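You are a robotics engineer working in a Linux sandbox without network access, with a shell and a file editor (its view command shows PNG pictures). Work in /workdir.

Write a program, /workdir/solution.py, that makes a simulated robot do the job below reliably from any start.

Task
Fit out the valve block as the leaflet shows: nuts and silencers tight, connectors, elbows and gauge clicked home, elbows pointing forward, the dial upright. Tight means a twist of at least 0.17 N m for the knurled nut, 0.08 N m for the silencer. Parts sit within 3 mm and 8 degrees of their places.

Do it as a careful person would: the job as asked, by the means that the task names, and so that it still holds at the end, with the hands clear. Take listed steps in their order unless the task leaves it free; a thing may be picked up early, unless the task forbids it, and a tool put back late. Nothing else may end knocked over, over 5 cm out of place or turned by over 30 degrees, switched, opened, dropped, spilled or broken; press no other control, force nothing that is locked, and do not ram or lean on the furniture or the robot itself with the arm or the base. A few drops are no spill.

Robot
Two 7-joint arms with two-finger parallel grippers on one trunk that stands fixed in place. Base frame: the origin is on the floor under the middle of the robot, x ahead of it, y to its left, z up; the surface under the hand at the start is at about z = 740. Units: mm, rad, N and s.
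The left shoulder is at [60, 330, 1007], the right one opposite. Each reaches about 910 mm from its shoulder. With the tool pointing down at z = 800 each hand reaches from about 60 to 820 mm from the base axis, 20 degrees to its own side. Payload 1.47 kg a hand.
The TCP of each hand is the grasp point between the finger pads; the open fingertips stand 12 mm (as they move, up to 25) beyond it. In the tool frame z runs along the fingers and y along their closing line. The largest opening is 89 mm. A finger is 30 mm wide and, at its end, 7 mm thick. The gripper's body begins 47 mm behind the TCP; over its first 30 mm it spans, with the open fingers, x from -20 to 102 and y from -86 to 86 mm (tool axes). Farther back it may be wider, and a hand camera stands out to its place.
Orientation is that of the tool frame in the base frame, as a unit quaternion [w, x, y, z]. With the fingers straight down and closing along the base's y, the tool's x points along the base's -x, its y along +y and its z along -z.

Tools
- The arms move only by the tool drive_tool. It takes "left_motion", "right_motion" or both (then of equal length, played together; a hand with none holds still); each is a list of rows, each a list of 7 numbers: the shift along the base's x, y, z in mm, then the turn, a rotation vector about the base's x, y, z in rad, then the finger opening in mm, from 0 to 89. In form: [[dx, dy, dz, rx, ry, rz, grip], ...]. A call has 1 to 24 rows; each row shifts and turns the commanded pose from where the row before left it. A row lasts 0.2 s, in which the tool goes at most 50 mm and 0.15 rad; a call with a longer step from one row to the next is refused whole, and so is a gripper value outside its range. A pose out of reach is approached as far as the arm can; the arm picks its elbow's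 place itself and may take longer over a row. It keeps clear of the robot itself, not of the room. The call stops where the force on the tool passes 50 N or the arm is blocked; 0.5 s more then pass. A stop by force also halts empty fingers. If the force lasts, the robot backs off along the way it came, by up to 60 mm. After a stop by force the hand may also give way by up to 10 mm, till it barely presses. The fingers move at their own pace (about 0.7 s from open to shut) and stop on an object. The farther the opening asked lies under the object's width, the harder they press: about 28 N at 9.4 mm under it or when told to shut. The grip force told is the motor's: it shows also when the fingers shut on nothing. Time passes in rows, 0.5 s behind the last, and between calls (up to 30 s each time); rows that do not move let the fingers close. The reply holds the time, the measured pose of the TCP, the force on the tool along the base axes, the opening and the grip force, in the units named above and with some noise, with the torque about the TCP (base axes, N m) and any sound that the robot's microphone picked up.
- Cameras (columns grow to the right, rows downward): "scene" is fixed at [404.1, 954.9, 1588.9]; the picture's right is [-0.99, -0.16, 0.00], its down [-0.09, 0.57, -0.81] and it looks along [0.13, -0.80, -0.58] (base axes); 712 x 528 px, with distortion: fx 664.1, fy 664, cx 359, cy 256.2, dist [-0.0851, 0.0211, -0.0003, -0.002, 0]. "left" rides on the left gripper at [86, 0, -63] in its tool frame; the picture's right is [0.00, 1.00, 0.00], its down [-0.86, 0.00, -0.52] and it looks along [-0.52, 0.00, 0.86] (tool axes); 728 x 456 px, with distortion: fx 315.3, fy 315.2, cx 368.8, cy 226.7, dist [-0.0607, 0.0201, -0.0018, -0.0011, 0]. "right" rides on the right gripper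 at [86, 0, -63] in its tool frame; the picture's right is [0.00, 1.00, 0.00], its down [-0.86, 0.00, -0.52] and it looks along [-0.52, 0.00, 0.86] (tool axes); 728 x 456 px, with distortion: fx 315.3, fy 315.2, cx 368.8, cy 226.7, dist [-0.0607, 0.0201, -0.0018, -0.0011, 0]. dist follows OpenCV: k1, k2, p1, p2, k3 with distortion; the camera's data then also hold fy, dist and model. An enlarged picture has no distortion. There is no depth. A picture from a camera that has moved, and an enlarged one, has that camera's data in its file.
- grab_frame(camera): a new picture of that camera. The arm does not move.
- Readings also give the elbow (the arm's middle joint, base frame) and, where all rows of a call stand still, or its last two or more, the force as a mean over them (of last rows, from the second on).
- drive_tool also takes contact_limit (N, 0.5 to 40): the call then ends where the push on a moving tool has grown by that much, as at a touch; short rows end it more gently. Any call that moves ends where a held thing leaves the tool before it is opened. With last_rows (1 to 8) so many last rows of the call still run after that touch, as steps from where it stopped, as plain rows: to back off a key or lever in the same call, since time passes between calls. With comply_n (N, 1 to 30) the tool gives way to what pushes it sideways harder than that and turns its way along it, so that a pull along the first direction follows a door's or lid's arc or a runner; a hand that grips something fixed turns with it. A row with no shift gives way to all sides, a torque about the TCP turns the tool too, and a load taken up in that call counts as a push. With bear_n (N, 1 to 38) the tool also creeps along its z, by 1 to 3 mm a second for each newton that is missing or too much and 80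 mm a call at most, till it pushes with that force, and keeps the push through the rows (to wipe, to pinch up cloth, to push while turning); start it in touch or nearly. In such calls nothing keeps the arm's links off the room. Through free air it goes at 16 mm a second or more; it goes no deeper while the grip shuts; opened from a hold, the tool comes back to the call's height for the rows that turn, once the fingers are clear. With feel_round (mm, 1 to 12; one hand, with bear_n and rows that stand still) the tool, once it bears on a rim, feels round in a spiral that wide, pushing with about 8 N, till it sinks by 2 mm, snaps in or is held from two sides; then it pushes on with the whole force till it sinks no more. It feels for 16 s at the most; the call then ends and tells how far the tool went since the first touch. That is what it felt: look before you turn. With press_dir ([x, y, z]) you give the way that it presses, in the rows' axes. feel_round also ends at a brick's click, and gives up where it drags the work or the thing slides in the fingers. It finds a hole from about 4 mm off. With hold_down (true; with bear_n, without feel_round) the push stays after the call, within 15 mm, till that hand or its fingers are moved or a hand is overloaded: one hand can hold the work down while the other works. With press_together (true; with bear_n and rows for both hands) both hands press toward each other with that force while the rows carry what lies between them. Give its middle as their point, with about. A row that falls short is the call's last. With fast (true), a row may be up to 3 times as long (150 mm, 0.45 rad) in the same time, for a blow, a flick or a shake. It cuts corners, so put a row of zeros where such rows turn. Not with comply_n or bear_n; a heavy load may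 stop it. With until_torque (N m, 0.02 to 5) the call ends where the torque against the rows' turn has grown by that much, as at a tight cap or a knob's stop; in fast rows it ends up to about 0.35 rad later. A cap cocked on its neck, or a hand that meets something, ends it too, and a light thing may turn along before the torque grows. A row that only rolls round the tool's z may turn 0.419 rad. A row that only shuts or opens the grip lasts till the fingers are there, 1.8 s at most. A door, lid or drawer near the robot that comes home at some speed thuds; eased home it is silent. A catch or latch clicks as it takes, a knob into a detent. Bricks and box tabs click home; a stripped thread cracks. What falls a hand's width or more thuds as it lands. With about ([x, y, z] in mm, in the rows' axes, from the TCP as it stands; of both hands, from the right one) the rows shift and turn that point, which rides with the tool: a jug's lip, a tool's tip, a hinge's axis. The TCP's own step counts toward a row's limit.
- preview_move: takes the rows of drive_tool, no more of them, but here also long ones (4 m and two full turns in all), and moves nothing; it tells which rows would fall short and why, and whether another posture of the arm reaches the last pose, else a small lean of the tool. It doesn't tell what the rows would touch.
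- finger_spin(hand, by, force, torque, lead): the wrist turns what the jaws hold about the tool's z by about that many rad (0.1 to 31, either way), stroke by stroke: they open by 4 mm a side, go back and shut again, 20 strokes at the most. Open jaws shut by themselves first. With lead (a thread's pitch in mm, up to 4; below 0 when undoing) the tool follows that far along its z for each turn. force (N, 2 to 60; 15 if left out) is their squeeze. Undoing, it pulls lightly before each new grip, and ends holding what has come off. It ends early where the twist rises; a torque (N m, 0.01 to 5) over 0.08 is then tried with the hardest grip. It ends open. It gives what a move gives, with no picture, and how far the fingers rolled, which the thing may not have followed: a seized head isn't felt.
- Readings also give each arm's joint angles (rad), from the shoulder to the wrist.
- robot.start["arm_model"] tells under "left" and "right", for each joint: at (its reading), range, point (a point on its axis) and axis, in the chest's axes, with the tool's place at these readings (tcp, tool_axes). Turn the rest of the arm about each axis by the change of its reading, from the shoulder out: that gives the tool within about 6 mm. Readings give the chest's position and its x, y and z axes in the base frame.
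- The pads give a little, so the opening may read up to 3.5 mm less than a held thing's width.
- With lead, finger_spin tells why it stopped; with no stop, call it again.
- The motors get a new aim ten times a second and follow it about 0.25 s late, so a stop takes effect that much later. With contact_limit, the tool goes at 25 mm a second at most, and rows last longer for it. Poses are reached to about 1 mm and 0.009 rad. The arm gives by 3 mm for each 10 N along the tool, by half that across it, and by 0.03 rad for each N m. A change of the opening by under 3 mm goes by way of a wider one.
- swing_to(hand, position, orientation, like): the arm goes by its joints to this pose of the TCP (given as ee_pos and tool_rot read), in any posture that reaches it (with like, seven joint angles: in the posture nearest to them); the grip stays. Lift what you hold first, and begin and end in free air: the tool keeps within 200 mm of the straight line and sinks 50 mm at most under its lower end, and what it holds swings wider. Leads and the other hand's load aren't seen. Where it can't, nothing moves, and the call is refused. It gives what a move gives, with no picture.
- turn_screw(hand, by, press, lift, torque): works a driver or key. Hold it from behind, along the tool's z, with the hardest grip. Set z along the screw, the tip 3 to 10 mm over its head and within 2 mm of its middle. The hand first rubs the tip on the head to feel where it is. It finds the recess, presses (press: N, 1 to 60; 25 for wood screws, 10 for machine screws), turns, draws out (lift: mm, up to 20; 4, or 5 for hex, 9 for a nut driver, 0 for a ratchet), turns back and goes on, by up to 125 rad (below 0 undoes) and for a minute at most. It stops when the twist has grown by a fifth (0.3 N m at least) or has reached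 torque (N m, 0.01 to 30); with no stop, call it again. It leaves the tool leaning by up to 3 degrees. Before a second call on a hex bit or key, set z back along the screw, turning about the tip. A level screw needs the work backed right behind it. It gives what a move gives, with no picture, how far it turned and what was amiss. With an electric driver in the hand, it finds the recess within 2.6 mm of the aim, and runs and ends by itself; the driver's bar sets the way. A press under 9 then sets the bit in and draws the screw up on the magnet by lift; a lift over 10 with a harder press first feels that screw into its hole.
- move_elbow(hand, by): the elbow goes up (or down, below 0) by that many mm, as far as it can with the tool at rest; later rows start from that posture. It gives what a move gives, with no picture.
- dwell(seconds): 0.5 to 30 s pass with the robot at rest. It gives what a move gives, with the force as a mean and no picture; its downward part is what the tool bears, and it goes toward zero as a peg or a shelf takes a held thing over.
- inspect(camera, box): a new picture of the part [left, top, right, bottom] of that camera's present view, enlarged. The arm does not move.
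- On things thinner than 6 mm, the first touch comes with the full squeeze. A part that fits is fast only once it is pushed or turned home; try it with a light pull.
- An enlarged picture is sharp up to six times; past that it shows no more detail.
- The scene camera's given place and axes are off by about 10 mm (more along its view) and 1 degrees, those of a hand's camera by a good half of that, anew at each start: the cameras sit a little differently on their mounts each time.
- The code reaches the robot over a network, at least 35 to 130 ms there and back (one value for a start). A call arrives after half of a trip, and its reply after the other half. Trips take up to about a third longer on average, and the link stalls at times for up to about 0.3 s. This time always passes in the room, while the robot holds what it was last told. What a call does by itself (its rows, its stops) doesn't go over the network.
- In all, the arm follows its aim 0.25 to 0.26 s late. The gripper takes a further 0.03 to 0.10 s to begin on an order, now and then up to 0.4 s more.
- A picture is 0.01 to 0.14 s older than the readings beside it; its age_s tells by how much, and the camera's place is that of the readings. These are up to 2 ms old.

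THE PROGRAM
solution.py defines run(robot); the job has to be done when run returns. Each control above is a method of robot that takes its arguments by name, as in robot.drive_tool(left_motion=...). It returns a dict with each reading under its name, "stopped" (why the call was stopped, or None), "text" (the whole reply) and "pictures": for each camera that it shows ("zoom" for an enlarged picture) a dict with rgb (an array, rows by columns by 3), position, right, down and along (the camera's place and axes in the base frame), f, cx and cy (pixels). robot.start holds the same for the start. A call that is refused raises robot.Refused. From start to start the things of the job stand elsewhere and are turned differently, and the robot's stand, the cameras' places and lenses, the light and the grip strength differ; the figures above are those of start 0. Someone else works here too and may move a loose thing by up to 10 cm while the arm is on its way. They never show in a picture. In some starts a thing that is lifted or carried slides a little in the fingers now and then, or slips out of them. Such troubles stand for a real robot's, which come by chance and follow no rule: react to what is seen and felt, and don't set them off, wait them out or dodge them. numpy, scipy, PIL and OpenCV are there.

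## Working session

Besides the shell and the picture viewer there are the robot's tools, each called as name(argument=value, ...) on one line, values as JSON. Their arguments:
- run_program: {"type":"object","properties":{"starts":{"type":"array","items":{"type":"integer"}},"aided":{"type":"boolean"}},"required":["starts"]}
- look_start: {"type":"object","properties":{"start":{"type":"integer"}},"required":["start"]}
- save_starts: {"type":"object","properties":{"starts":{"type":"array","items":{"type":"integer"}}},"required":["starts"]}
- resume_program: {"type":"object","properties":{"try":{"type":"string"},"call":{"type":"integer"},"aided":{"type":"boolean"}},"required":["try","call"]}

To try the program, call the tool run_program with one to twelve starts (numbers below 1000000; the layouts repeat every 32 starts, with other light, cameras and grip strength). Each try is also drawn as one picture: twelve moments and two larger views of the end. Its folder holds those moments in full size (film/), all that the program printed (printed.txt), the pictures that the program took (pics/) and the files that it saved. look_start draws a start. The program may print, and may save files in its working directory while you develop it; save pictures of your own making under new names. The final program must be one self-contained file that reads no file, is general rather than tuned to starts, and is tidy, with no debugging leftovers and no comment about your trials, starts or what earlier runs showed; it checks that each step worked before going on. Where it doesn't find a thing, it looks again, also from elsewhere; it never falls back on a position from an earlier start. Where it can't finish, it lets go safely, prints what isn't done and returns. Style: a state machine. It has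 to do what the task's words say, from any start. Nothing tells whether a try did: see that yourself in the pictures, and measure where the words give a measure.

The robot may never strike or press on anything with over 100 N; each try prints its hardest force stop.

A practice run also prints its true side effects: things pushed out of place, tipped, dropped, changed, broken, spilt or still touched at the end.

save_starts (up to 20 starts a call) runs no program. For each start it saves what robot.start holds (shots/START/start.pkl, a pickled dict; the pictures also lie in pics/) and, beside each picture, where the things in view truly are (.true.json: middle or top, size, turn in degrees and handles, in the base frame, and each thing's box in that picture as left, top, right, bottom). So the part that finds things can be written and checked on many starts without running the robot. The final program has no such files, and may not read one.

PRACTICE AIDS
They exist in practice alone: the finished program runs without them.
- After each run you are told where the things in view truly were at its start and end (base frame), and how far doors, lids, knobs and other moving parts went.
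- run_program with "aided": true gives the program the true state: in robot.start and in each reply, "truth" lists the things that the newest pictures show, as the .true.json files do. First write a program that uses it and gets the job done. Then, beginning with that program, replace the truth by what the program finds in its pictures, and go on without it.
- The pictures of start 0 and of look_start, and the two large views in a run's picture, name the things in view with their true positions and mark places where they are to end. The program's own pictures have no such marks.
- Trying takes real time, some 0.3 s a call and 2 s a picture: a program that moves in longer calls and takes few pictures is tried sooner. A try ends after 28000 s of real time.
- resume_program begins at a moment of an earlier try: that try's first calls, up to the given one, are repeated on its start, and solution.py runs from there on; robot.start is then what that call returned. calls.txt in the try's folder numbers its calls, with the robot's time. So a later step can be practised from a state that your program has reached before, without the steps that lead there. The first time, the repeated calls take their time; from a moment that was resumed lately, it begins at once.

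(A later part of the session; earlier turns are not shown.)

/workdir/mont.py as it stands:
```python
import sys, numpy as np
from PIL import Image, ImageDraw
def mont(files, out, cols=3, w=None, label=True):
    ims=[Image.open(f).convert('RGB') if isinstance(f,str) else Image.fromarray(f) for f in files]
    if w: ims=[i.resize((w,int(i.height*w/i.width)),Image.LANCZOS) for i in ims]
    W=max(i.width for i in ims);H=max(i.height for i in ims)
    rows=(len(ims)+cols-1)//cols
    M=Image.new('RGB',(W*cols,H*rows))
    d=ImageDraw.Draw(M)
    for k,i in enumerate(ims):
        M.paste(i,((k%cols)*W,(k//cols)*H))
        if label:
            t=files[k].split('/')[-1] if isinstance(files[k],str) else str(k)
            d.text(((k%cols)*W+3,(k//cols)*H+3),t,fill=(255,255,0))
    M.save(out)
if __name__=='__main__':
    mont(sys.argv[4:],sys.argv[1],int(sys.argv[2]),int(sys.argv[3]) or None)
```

View /workdir/tmp/m1.png

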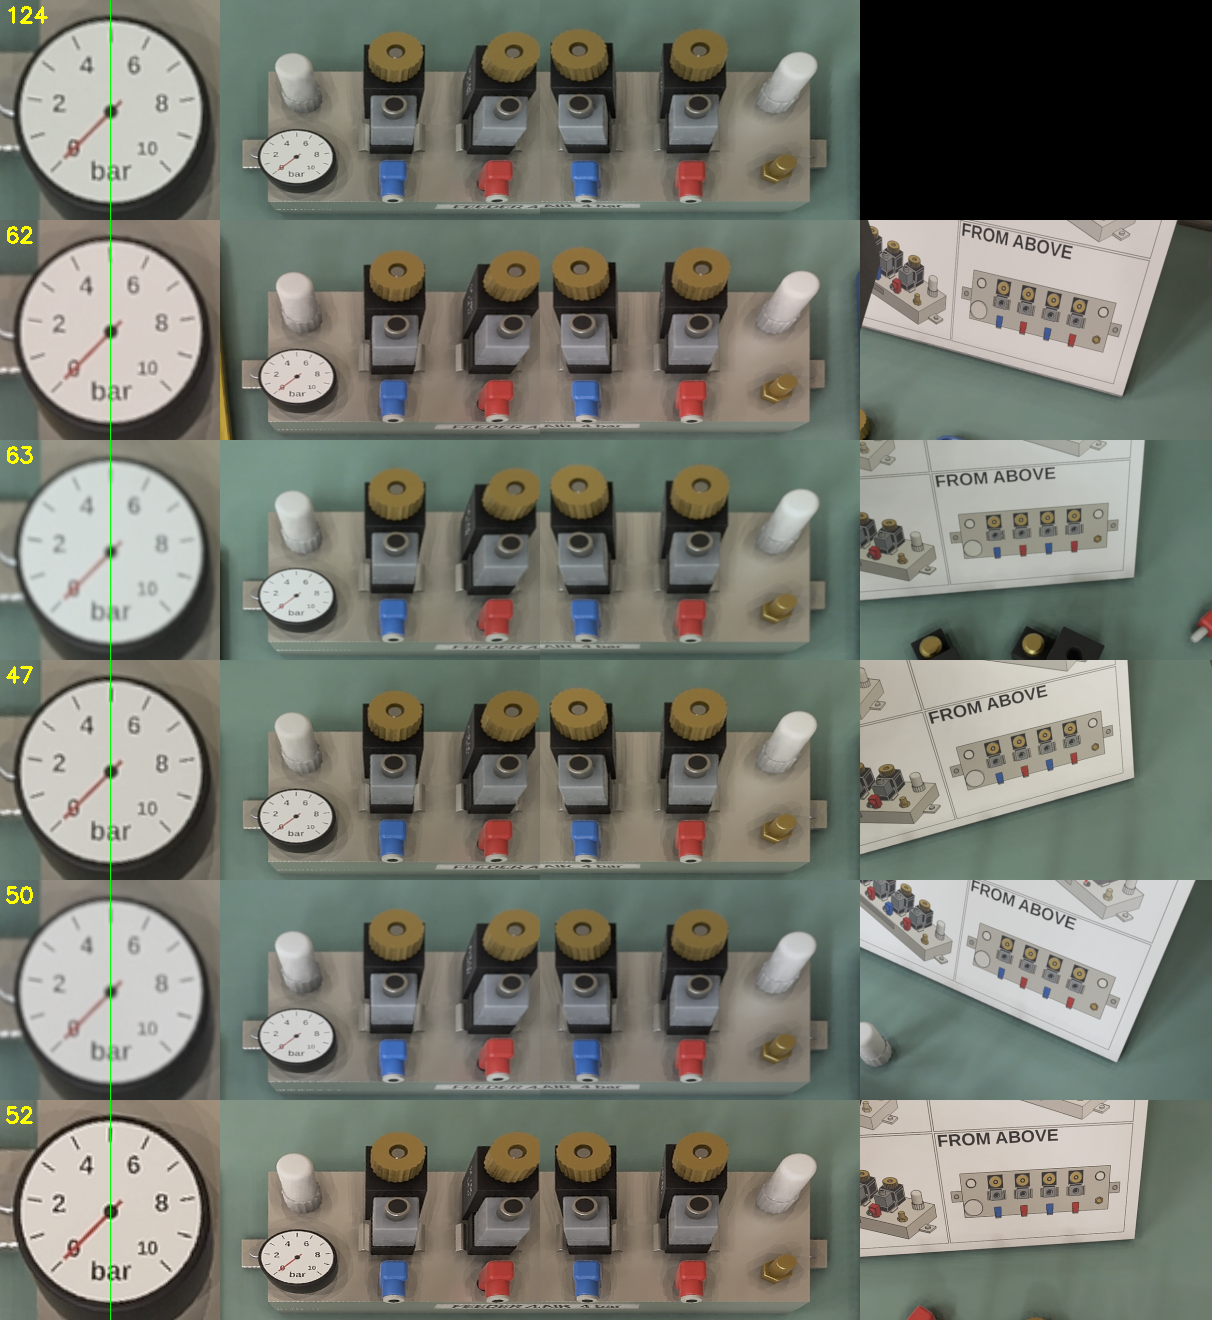

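View /workdir/tmp/m2.png

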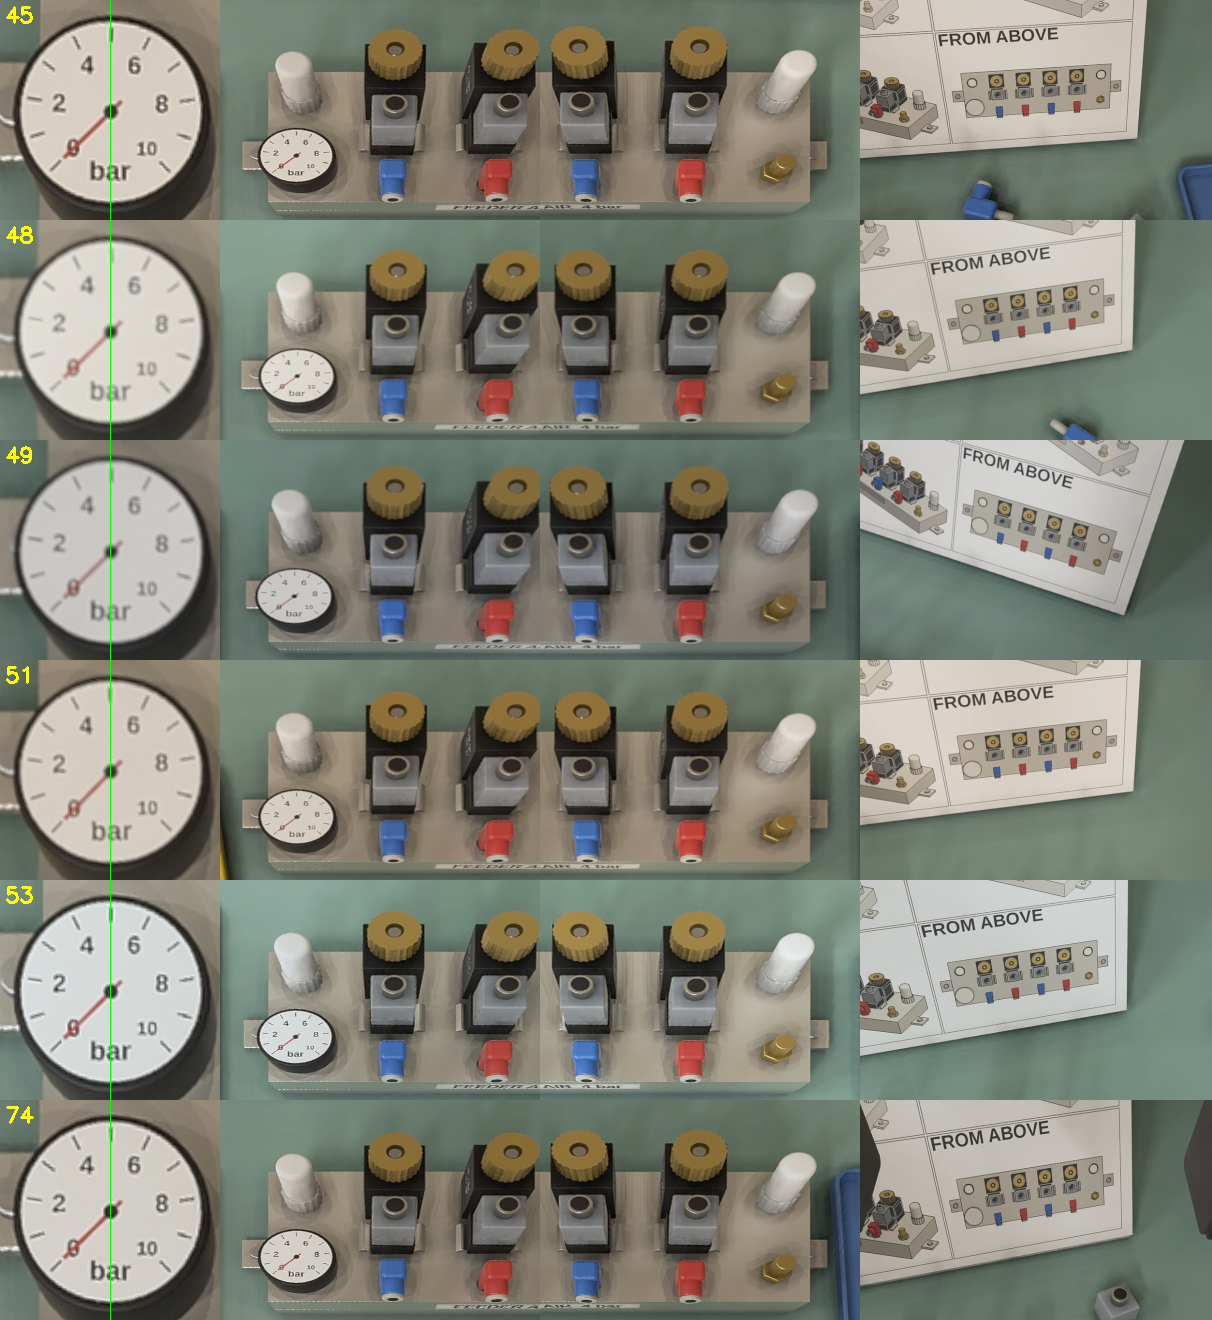

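```bash
cd /workdir && ls src; cat src/*pilot*.py; cat tmp/lib.py
```

```text
a_head.py
b_shape.py
c_models.py
c_parts.py
c_zkinds.py
d_hand.py
e_view.py
f_colour.py
g_edges.py
h_calib.py
h_layout.py
i_chain.py
j_room.py
k_arm.py
l_find.py
l_world.py
m_pilot.py
n_plan.py
o_scout.py
p_job.py
xdev.py
# ---------------------------------------------------------------------------- getting around

TRAVEL_Z = BENCH_Z + 165
SWIVELS = (0.0, 0.35, -0.35, 0.7)
HAND_BALLS = np.array([(0, 0, -20, 65), (0, 0, -120, 60), (85, 0, -80, 35)])


def viewing_poses(target, distances):
    """Poses of the tool, from all sides, at which its camera has a point in view."""
    poses = []
    for yaw, lean in itertools.product(np.arange(12) * math.pi / 6 - 0.15, (0, 0.27, 0.54)):
        tool = turn(yaw * Z) @ turn(lean * Y) @ DOWN
        camera = tool @ CAMERA_IN_TOOL
        for below, distance in itertools.product((-0.25, 0, 0.25), distances):
            line = camera[:3, :3] @ (0, math.sin(below), math.cos(below))
            poses.append(shift(*(target - distance * line - camera[:3, 3])) @ tool)
    return np.array(poses)


def leant(arm, pose, angle):
    """A pose of the tool, with the wrist leant toward the shoulder."""
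    return nudge(pose, np.r_[0, 0, 0, angle * unit(np.cross(Z, arm.chain.shoulder - pose[:3, 3]))], pose[:3, 3])


def robot_balls(arm, joints):
    """Centres and radii of balls that cover an arm and its hand, for many postures."""
    centres = np.hstack([arm.chain.balls(joints), spread_out(arm.chain.tool_poses(joints), HAND_BALLS[:, :3])])
    return centres, np.concatenate([ARM_BALLS[:, 4], HAND_BALLS[:, 3]])


class Pilot:
    """Takes the arms from place to place without touching anything. One works while the other is parked."""

    def __init__(self, robot, world):
        self.world = world
        self.arms = [Arm(robot, "right"), Arm(robot, "left")]

    def other(self, arm):
        return self.arms[arm is self.arms[0]]

    @staticmethod
    def parking_pose(arm):
        return shift(*(arm.chain.shoulder + (210, 20 + 50 * arm.side, 75))) @ turn(0.8 * arm.side * Z) @ DOWN

    def parked(self):
        return {arm: arm.chain.solve(self.parking_pose(arm)[None])[0] for arm in self.arms}

    def wall_room(self, arm, joints):
        """How far the arm's links stay from the wall and the leaflet."""
        return (distance_to(self.world.tall(), arm.chain.balls(joints)) - ARM_BALLS[:, 4]).min(1)

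    def arm_room(self, arm, joints):
        """How far the arm stays from the wall, the leaflet, what is on the bench, its camera and the parked arm."""
        centres, radii = robot_balls(arm, joints)
        links, sizes = centres[:, :-3], radii[:-3]
        over = links[..., 2] + 8 - self.world.overview().at(links, 48)
        room = np.minimum(distance_to(self.world.tall(), links), over)
        own = norm(links[:, :12] - centres[:, -1:]) - sizes[:12] - radii[-1]
        others, other_sizes = robot_balls(self.other(arm), self.parked[self.other(arm)])
        apart = norm(np.float32(centres[:, 8:, None]) - np.float32(others)) - radii[8:, None] - other_sizes - 10
        return np.min([(room - sizes).min(1), own.min(1), apart.min((1, 2))], 0)

    def postures(self, arm, poses):
        """Postures for poses of the tool, and which of them the arm can take clear of the room."""
        joints, found = np.zeros((len(poses), 7)), np.zeros(len(poses), bool)
        open_cases = np.flatnonzero(norm(poses[:, :3, 3] - 290 * poses[:, :3, 2] - arm.chain.shoulder) < 760)
        for swivel in SWIVELS:
            if len(open_cases):
                joints[open_cases], reached = arm.chain.solve(poses[open_cases], swivel)
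                found[open_cases] = reached & (self.arm_room(arm, joints[open_cases]) > 14)
                open_cases = open_cases[reached & ~found[open_cases]]
        return joints, found

    def free_air(self, poses, opening, load=None):
        """How much room the hand and the points of its load have to spare, at each of some poses."""
        points = hand_points(round(opening))
        points = spread_out(poses, points if load is None else np.vstack([points, load]))
        return np.minimum(points[..., 2] - self.world.overview().at(points, 12) - 12,
                          distance_to(self.world.tall(), points) - 6).min(1)

    def way_is_free(self, arm, start, end, load):
        """Whether a move by the joints has room to spare, or at least loses none that it began with."""
        joints = np.linspace(start, end, int(np.abs(end - start).max() / 0.04) + 3)
        poses = arm.chain.tool_poses(joints)
        room = np.minimum(self.arm_room(arm, joints) - 8, self.free_air(poses, arm.opening, load))
        return room[1:].min() > min(0, room[0] - 1) and room[-1] > 0

    def within_reach(self, arm, pose):
        """A pose, leant as little as the length of the arm needs."""
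        poses = np.array([leant(arm, pose, lean) for lean in (0, 0.012, 0.025, 0.05)])
        return poses[self.postures(arm, poses)[1].argmax()]

    def above(self, arm, pose, heights, load=None):
        """A pose in free air over another, as (pose, joints), or None. It leans where the arm is too short."""
        off_wall = unit(pose[:3, 3] * (-1, -1, 0))
        poses = np.array([shift(*(height * Z + away * off_wall)) @ leant(arm, pose, lean)
                          for lean in (0, 0.06, 0.13, 0.22, 0.33) for height in heights for away in (0, 10)])
        poses = poses[self.free_air(poses, arm.opening, load) > 2]
        joints, found = self.postures(arm, poses)
        return (poses[found][0], joints[found][0]) if found.any() else None

    def route(self, arm, pose, joints, load):
        """The stops of a free way to a pose, or None."""
        hubs = np.array([shift(*(arm.chain.shoulder + (x, y * arm.side, z))) @ turn(1.57 * arm.side * k * Z) @ DOWN
                         for x, y, z in ((330, -10, 10), (340, -100, -30)) for k in (1, 2, 3)])
        up, down = (self.above(arm, end, [max(TRAVEL_Z - end[2, 3], 40)], load) for end in (arm.pose, pose))
        higher = raised(arm.pose, 60)
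        (same_posture,), (reached,) = arm.chain.solve(higher[None], start=arm.joints)
        stops = [stop for stop in ((arm.pose, arm.joints), reached and (higher, same_posture), up,
                                   *zip(hubs, self.postures(arm, hubs)[0]), down, (pose, joints)) if stop]
        ways = {0: []}
        for _ in range(4):
            for start, end in itertools.product(list(ways), range(len(stops) - 1, 0, -1)):
                if end not in ways and self.way_is_free(arm, stops[start][1], stops[end][1], load):
                    ways[end] = ways[start] + [stops[end]]
                    if end == len(stops) - 1:
                        return ways[end]
        return None

    def travel(self, arm, pose, load=None):
        """Brings the tool from free air to a pose in free air."""
        self.park(self.other(arm))
        self.follow_route(arm, pose, load)

    def follow_route(self, arm, pose, load=None):
        joints, found = self.postures(arm, pose[None])
        stops = self.route(arm, pose, joints[0], load) if found[0] else None
        if stops is None:
            raise Setback(f"no free way for the {arm.hand} arm")
        for stop in stops:
            arm.swing(*stop)

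    def come_over(self, arm, pose, load=None):
        """Brings the tool to the lowest place in free air over a pose."""
        stop = self.above(arm, pose, np.arange(20, 200, 12), load)
        if not stop:
            raise Setback(f"the {arm.hand} arm has no room there")
        self.travel(arm, stop[0], load)

    def lift(self, arm, load=None):
        """Goes straight up from among the things."""
        rise = self.world.headroom(arm.pose, arm.opening, load)
        if rise and arm.drive(raised(arm.aim, rise), 6, contact_limit=15) and arm.opening > 2.5:
            raise Setback(f"the {arm.hand} hand is caught")

    def leave(self, arm, load=None):
        """Goes up from among the things, and on into free air."""
        if self.free_air(arm.pose[None], arm.opening, load)[0] < 0:
            self.lift(arm, load)
            stop = self.above(arm, arm.pose, np.arange(5, 200, 12), load)
            if stop:
                self.go_straight(arm, stop[0])

    def get_free(self, arm):
        """Leaves the things, and feels its way on, up and toward the block, while no free way is known."""
        self.leave(arm)
        for _ in range(3):
            if not self.route(arm, self.parking_pose(arm), self.parked[arm][0], None):
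                arm.drive(shift(*(40 * Z - 20 * unit(arm.pose[:3, 3] * (1, 1, 0)))) @ arm.pose, 5, contact_limit=8)

    def low_ways(self, arm, pose, ends, load):
        """Ways to a pose that keep close over the things, those first from which a load would fall least."""
        relief, opening, middle = self.world.relief(), round(arm.opening), load.mean(0)
        points = np.vstack([load, pad_points(opening)[::2], body_points(opening)])
        start, end = apply(arm.aim, middle), apply(pose, middle)
        length = norm((end - start)[:2])
        shares = np.linspace(0, 1, int(max(length / 10, np.abs(ends[1] - ends[0]).max() / 0.08)) + 2)[:, None]
        ways = []
        for (begin, finish), bulge in itertools.product(((0, 1), (0.35, 1), (0, 0.65)),
                                                        (0, 0.15, -0.15, 0.35, -0.35, None)):
            turned = np.clip((shares - begin) / (finish - begin), 0, 1)
            poses = arm.chain.tool_poses(ends[0] + (ends[1] - ends[0]) * turned)
            track = (poses[:, :3, 3] + poses[:, :3, :3] @ middle if bulge is None else
                     start + shares * (end - start) + np.sin(math.pi * shares) * bulge * np.cross(Z, end - start))
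            poses[:, :3, 3] = track * (1, 1, 0) - poses[:, :3, :3] @ middle
            places = spread_out(poses, points)
            needed = (relief.at(places, 7.5) - places[..., 2]).max(1) + 10
            heights = (needed - np.maximum(np.abs(shares - shares.T) - shares[1], 0) * (length + 50)).max(1)
            poses[:, 2, 3] += heights
            falls = heights + places[:, :len(load), 2].min(1) - BENCH_Z
            near_edge = np.clip((-180 - track[:, 0]) / 30, 0, 9)
            if falls.max() < 200:
                risk = ((falls + 15) * (1 + near_edge)).mean() * (norm(np.diff(track[:, :2], axis=0)).sum() + 20)
                ways.append((risk * (1 + 0.03 * (begin - finish)), poses))
        return [poses for _, poses in sorted(ways, key=lambda way: way[0])]

    def low_way(self, arm, pose, load):
        """The best of the low ways that the arm can follow smoothly, or None."""
        ends, found = self.postures(arm, np.array([arm.aim, pose]))
        for poses in self.low_ways(arm, pose, ends, load) if found.all() else ():
            joints, fine = self.postures(arm, poses[::2])
            if fine.all() and np.abs(np.diff([ends[0], *joints, ends[1]], axis=0)).max() < 1.0:
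                return [*poses, raised(pose, max(poses[-1, 2, 3] - pose[2, 3], 0))]
        return None

    def carry(self, arm, pose, load):
        """Takes a load to over a pose, slowly and low over the bench where the arm has room for that.

        Near the wall it goes by the joints, since in rows the elbow strays.
        """
        poses = self.low_way(arm, pose, load)
        if not poses:
            self.leave(arm, load)
            self.come_over(arm, pose, load)
            return
        near_wall = np.flatnonzero(self.wall_room(arm, self.postures(arm, np.array(poses))[0]) < 50)
        by_joints = near_wall.max(initial=-1) + 1
        for stop in poses[:by_joints][::-2][::-1]:
            self.go_straight(arm, stop)
        if stopped := arm.drive(poses[by_joints:], 16):
            raise Setback(f"the {arm.hand} arm was {stopped}")

    def park(self, arm):
        if norm((arm.aim - self.parking_pose(arm))[:3, 3]) > 10:
            self.follow_route(arm, self.parking_pose(arm))

    def go_straight(self, arm, pose):
        """A short move. It is made by the joints, which is more exact, where the hand then keeps to its line."""
        for (joints,), (found,) in (self.postures(arm, pose[None]), arm.chain.solve(pose[None], start=arm.joints)):
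            tools = arm.chain.tool_poses(np.linspace(arm.joints, joints, 3))
            start, middle, end = spread_out(tools, HAND_BALLS[::2, :3])
            if found and norm(middle - (start + end) / 2).max() < 2.5 and np.abs(joints - arm.joints).max() < 1:
                arm.swing(pose, joints)
                return
        if stopped := arm.drive(pose, 5, contact_limit=10):
            raise Setback(f"the {arm.hand} arm was {stopped}")

    def glide(self, arm, pose, within=9.0):
        """A short move, repeated until the tool stands within a tolerance."""
        self.go_straight(arm, pose)
        for share in (0.0, 0.7, 0.7):
            if norm((arm.pose - pose)[:2, 3]) > within:
                self.go_straight(arm, shift(*share * (arm.aim - arm.pose)[:3, 3]) @ pose)
        if norm((arm.pose - pose)[:3, 3]) > 6:
            arm.aim = arm.pose
            raise Setback(f"the {arm.hand} arm does not reach")
        arm.aim = pose

    def look(self, arm, target, span, distances, cost):
        """A picture of a point from the reachable place that costs least. None if there is none."""
        if arm.grip < WIDEST:
            arm.set_grip(WIDEST)
        poses = viewing_poses(target, distances)
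        poses = poses[np.argsort(cost(poses @ CAMERA_IN_TOOL))[:150]]
        poses = poses[self.free_air(poses, arm.opening) > 2]
        joints, found = self.postures(arm, poses)
        costs = cost(poses @ CAMERA_IN_TOOL) + 0.1 * norm(joints - arm.joints)
        for k in sorted(np.flatnonzero(found), key=costs.__getitem__)[:3]:
            try:
                self.travel(arm, poses[k])
            except Setback:
                continue
            return arm.picture(target, span)
        return None


import os; os.environ['OMP_NUM_THREADS']='1'
import glob,pickle,sys,time,json
for _f in sorted(glob.glob('/workdir/src/[a-w]_*.py')): exec(compile(open(_f).read(),_f,'exec'))
sys.path.insert(0,'/workdir')
from mont import mont
np.set_printoptions(suppress=True,precision=2,linewidth=170)
if 'colour_drop' not in globals():
    def colour_drop(view,profile,colours): return 1.0
def undist(c):
    if 'dist' not in c: return c
    K=np.array([[c['f'],0,c['cx']],[0,c['fy'],c['cy']],[0,0,1]]); K2=K.copy(); K2[1,1]=c['f']
    return {**c,'rgb':cv2.undistort(c['rgb'],K,np.array(c['dist']),None,K2)}
def draw(v,items,gamma=0.7,count=300,in_hand=False,im=None):
    if im is None: im=(255*(v.rgb/255.)**gamma).astype('u1')
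    for shape,pose in items:
        P,_,_=outline(v,shape,pose,count,in_hand=in_hand)
        for p in v.project(P): cv2.circle(im,(int(round(p[0]*16)),int(round(p[1]*16))),10,(0,255,0),-1,cv2.LINE_AA,4)
    return im
class NoRobot:
    def __init__(s,n): s.start=pickle.load(open(f'/workdir/shots/{n}/start.pkl','rb'))
def load(n):
    F,M,rec=pickle.load(open(f'/workdir/data/{n}.pkl','rb')); rob=NoRobot(n)
    arms={h:Arm(rob,h) for h in M}
    for h,a in arms.items(): a.set_stand(inverse(F),M[h]); a.opening=89
    vs=[View({**r['pic'],'rgb':cv2.imdecode(r['pic']['rgb'],1)},arms[r['hand']]) for r in rec]
    for v in vs: v.reading=v.told@inverse(v.arm.camera); v.settle()
    for a in arms.values(): a.tint=camera_tint([v for v in vs if v.arm is a])
    for v in vs: v.settle()
    return F,vs,[r['tag'] for r in rec]
def save_world(w,f): pickle.dump((w.leaflet,w.trays,[(p.kind.name,p.pose,p.level) for p in w.parts]),open(f,'wb'))
def load_world(n):
    w=World(); w.leaflet,w.trays,ps=pickle.load(open(f'/workdir/tmp/found{n}.pkl','rb')); w.parts=[Part(KINDS[a],p,l) for a,p,l in ps]
    w.ground=Relief([(FIXTURE,HERE)]+[(TRAYS[c],p) for c,p in w.trays.items()],(0,60),500,2.0); w.bare=Relief(w.furnishings()[1:],(0,50),600,1.5); return w
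def truth(n):
    T={}
    for c in ('scene','left','right'):
        for t in json.load(open(f'/workdir/shots/{n}/pics/000_{c}.true.json'))['things']: T[(t['name'],tuple(t['centre']))]=t
    return list(T.values())
def mosaic(vs,z=-30,xs=np.arange(-300,380,1.),ys=np.arange(-450,560,1.)):
    G=level_grid(xs[::-1],ys[::-1],z); best=np.full(G.shape[:2],-1.); out=np.zeros(G.shape,'u1')
    for v in vs:
        w=unit(v.eye-G)[...,2]*(v.sample(v.clear,G)>0)-0.01; m=w>best; best[m]=w[m]; out[m]=v.sample(v.rgb,G)[m]
    return out
class Run:
    """A finished try, for looking into offline."""
    def __init__(s,d):
        s.d=d if os.path.isdir(d) else '/workdir/runs/'+d; s.n=int(d.split('start')[1]); s.__dict__.update(pickle.load(open(s.d+'/ev.pkl','rb')))
        s.views={e['call']:e for e in s.ev if e['what']=='view'}; s.fits=[e for e in s.ev if e['what']=='fit']
        s.files=sorted(glob.glob(s.d+'/pics/*_zoom.png'),key=lambda f:int(os.path.basename(f).split('_')[0]))
        s.w=World(); s.w.leaflet,s.w.trays=s.leaflet,s.trays
        rob=NoRobot(0)
        if hasattr(s,'start'): rob.start={**s.start,'pictures':rob.start['pictures']}
        s.p=Pilot(rob,s.w)
        for a,m,t,d in zip(s.p.arms,s.mounts,s.tints,getattr(s,'drifts',[(0,0,0)]*2)): a.set_stand(s.base,m,d); a.tint=t
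        s.w.ground=Relief([(FIXTURE,HERE)]+[(TRAYS[c],p) for c,p in s.trays.items()],(0,60),500,2.0); s.w.bare=Relief(s.w.furnishings()[1:],(0,50),600,1.5)
        s.pl=Planner(s.w,s.p); s.seats=leaflet_steps(['blue','red','blue','red'])
    def at(s,call):
        e=s.views[min(c for c in s.views if c>=call)]; s.w.parts=[Part(KINDS[a],p,l,seat=f or None) for a,p,l,f in e['parts']]; s.w.overview_key=None
        for q in s.seats: q.part=next((p for p in s.w.parts if p.seat and p.kind is q.kind and norm((p.pose-q.pose)[:3,3])<5),None)
        return next((q for q in s.seats if str(q)==e['seat']),None)
    def near(s,pt): return min(s.w.parts,key=lambda p:norm((p.heart-np.r_[pt[:2],0])[:2]))
    def view(s,call):
        e=s.views[call]; a=s.p.arms[e['hand']=='left']; a.opening=e['opening']; t=e['told']; a.reading=e.get('reading',t@inverse(a.camera))
        rgb=cv2.imread(s.files[sorted(s.views).index(call)])[...,::-1].copy()
        return View(dict(rgb=rgb,f=e['f'],cx=e['c'][0],cy=e['c'][1],position=t[:3,3],right=t[:3,0],down=t[:3,1],along=t[:3,2]),a)
def rebuild(d,n=None,cache=True):
    """The world after the survey of a try of the final build."""
    p='/workdir/runs/'+d; n=int(d.split('start')[1]) if n is None else n
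    fs=sorted(glob.glob(p+'/pics/*_zoom.png'),key=lambda f:int(os.path.basename(f).split('_')[0]))
    w=World(); pi=Pilot(NoRobot(n),w); arms=pi.arms
    def view(f,a):
        j=json.load(open(f[:-3]+'json')); j['rgb']=cv2.imread(f)[...,::-1].copy()
        a.opening=89; a.reading=camera_pose(j)@inverse(a.camera); return View(j,a)
    fit=next(filter(None,(sight_fixture(view(f,arms[0]),200) for f in fs[:6])))
    base=inverse(shift(*fit.pose[:2,3])@turn(heading(fit.pose[:3,0])*Z))@arms[0].base
    for b in arms: b.set_stand(base,HERE)
    vs=[view(f,arms[k//10]) for k,f in enumerate(fs[:20])]
    calibrate(Scout.sightings(vs),arms)
    for a in arms: a.tint=camera_tint([v for v in vs if v.arm is a])
    for v in vs: v.settle()
    w.lay_out(vs[4:10]+vs[14:]); w.update(vs,np.zeros(3),600)
    return w,pi,Planner(w,pi),vs,lambda k,h=0:view(p+'/pics/%03d_zoom.png'%k,arms[h])
```

```bash
cd /workdir && cat src/j_room.py | head -120; grep -n "ARM_BALLS" -B2 -A12 src/i_chain.py | head -90; grep -n "def tall" -A12 src/l_world.py; grep -n "WALL\|LEAFLET" src/c_models.py; ls runs/036_start48/pics | tail -30; grep -c inspect runs/036_start48/calls.txt; awk '$1<=822' runs/036_start48/calls.txt | grep -c inspect
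```

```text
# --------------------------------------------------------------------------------- obstacles

class Relief:
    """The height of whatever stands on the bench, over a square round a point."""

    def __init__(self, items, centre, radius, cell, floor=BENCH_Z):
        self.cell, self.corner = cell, np.asarray(centre[:2], float) - radius
        size = int(2 * radius / cell) + 1
        self.heights = np.full((size, size), floor, np.float32)
        self.grown = {0: self.heights}
        for shape, pose in items:
            for solid in shape.solids:
                self.add(solid, pose)

    def plus(self, items):
        """A new relief with more things on it."""
        relief = copy.copy(self)
        relief.heights = self.heights.copy()
        relief.grown = {0: relief.heights}
        for shape, pose in items:
            for solid in shape.solids:
                relief.add(solid, pose)
        return relief

    def add(self, solid, pose):
        cells = (apply(pose, solid.corners)[:, :2] - self.corner) / self.cell
        low = np.maximum(np.floor(cells.min(0)), 0).astype(int)
        high = np.minimum(np.ceil(cells.max(0)) + 1, len(self.heights)).astype(int)
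        if (high <= low).any():
            return
        planes = (solid.planes @ inverse(pose)).astype(np.float32)
        xs, ys = (np.float32(self.corner[k] + self.cell * np.arange(low[k], high[k])) for k in (0, 1))
        slack = 0.35 * self.cell * norm(planes[:, :2]) - planes[:, 3]
        rise = np.where(np.abs(planes[:, 2]) < 1e-4, 1e-4, planes[:, 2])
        levels = (slack - planes[:, 0] * xs[:, None, None] - planes[:, 1] * ys[:, None]) / rise
        top, bottom = levels[..., rise > 0].min(2), levels[..., rise < 0].max(2)
        patch = self.heights[low[0]:high[0], low[1]:high[1]]
        np.maximum(patch, np.where(top >= bottom, top, -999), out=patch)

    def at(self, points, margin=0):
        """The greatest height within a margin to the side of each point."""
        if margin not in self.grown:
            reach = np.arange(-int(margin / self.cell), int(margin / self.cell) + 1) * self.cell
            kernel = (np.hypot(*np.meshgrid(reach, reach)) <= margin + 0.01).astype(np.uint8)
            self.grown[margin] = cv2.dilate(self.heights, kernel)
        cells = np.clip((points[..., :2] - self.corner) / self.cell + 0.5, 0, len(self.heights) - 1).astype(np.int32)
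        return self.grown[margin][cells[..., 0], cells[..., 1]]

    def clears(self, points, margin, over):
        """For rows of points: whether all of a row stand clear of the relief."""
        return (points[..., 2] - self.at(points, margin)).min(-1) >= over


def spread_out(poses, points):
    """The same points at each of many poses."""
    return np.float32(points) @ np.float32(poses[:, :3, :3]).transpose(0, 2, 1) + np.float32(poses[:, None, :3, 3])


def distance_to(items, points):
    """About how far points, in an array of any shape, lie from the nearest of some items."""
    flat = points.reshape(-1, 3)
    return np.min([shape.distances(apply(inverse(pose), flat)).min(0) for shape, pose in items], 0).reshape(
        points.shape[:-1])


2-
3-# Balls that cover the right arm's links: link, place from the shoulder with all joints at 0, radius.
4:ARM_BALLS = np.array([(1, 0, 85, 0, 62), (1, 0, 75, 70, 55), (1, 0, 30, 140, 55), (2, 0, 0, 200, 55),
5-                      (2, 52.5, 5, 293, 62), (3, 52.5, -75, 293, 55), (3, 20, -65, 350, 52),
6-                      (3, -10, -25, 400, 52), (4, -25, 0, 470, 48), (4, -25, -45, 530, 38),
7-                      (4, -25, -80, 580, 35), (4, -25, -72, 635, 42), (5, -25, 5, 635, 50),
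8-                      (5, -101, 0, 635, 46), (5, -101, 0, 690, 42)])
9-
10-
11-class Chain:
12-    """The seven joints of an arm. Its methods take many postures or poses at a time."""
13-
14-    def __init__(self, model, chest, side):
15-        self.range = np.array(model["range"])
16-        self.range[3, 0] = 0.45
--
25-        self.shoulder = self.points[1]
26-        self.roll_sense = np.sign(self.axes[6] @ self.tool[:3, 2])
27:        self.ball_places = self.shoulder + ARM_BALLS[:, 1:4] * (1, -side, 1)
28-
29-    def set_joints(self, axes, points):
30-        self.axes, self.points = axes, points
31-        self.twists = np.zeros((7, 4, 4))
32-        self.twists[:, :3, :3] = np.cross(np.eye(3), axes[:, None])
33-        self.twists[:, :3, 3] = np.cross(points, axes)
34-
35-    def links(self, joints):
36-        """How each link is moved from where it lies with all joints at 0."""
37-        angles = joints[..., None, None]
38-        moved = np.eye(4) + np.sin(angles) * self.twists + (1 - np.cos(angles)) * (self.twists @ self.twists)
39-        for k in range(1, 7):
--
45-
46-    def balls(self, joints):
47:        moved = self.links(joints)[:, ARM_BALLS[:, 0].astype(int)]
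48-        return np.einsum("nkab,kb->nka", moved[..., :3, :3], self.ball_places) + moved[..., :3, 3]
49-
50-    def solve(self, poses, swivel=0.0, start=None):
51-        """Postures for poses of the tool, and which of them exist. The third joint is at swivel, or as in a start."""
52-        limits = self.limits if start is None else self.range
53-        free = [0, 1, 3, 4, 5]
54-        outward = poses[:, :3, 3] - 200 * poses[:, :3, 2] - self.shoulder
55-        joints = np.tile([0.0, 0.0, swivel, 2.0, 0.0, 1.0, 0.0], (len(poses), 1))
56-        joints[:, 0] = np.arctan2(outward[:, 1], outward[:, 0]) * self.axes[0, 2] - swivel
57-        if start is not None:
58-            joints[:, :6] = start[:6]
59-        for _ in range(18):
12:    def tall(self):
13-        """What the arms must keep away from. Till the leaflet is found, it may stand anywhere behind the block."""
14-        leaflets = [self.leaflet] if self.leaflet is not None else [shift(110, y, BENCH_Z) for y in (-120, 300)]
15-        return [(ROOM, HERE)] + [(LEAFLET, pose) for pose in leaflets]
16-
17-    def furnishings(self):
18-        trays = [(TRAYS[colour], pose) for colour, pose in self.trays.items()]
19-        return [(BENCH, HERE), (FIXTURE, HERE), (BYSTANDERS, HERE)] + self.tall() + trays
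20-
21-    def items(self, without=()):
22-        return self.furnishings() + [part.item for part in self.parts if part not in without]
23-
24-    def loose(self, kind=None):
54:LEAFLET = Shape([Solid(apply(PAGE, box((0, 0.1), (-210, 210), (0, 297))), "busy", "page"),
820_zoom.json
820_zoom.png
824_zoom.json
824_zoom.png
835_zoom.json
835_zoom.png
844_zoom.json
844_zoom.png
846_zoom.json
846_zoom.png
848_zoom.json
848_zoom.png
852_zoom.json
852_zoom.png
875_zoom.json
875_zoom.png
885_zoom.json
885_zoom.png
887_zoom.json
887_zoom.png
891_zoom.json
891_zoom.png
903_zoom.json
903_zoom.png
915_zoom.json
915_zoom.png
917_zoom.json
917_zoom.png
919_zoom.json
919_zoom.png
141
134
```

save_starts(starts=[48,124])

```text
shots/48: start.pkl, pics/000_scene.true.json, pics/000_right.true.json, pics/000_left.true.json
shots/124: start.pkl, pics/000_scene.true.json, pics/000_right.true.json, pics/000_left.true.json
```

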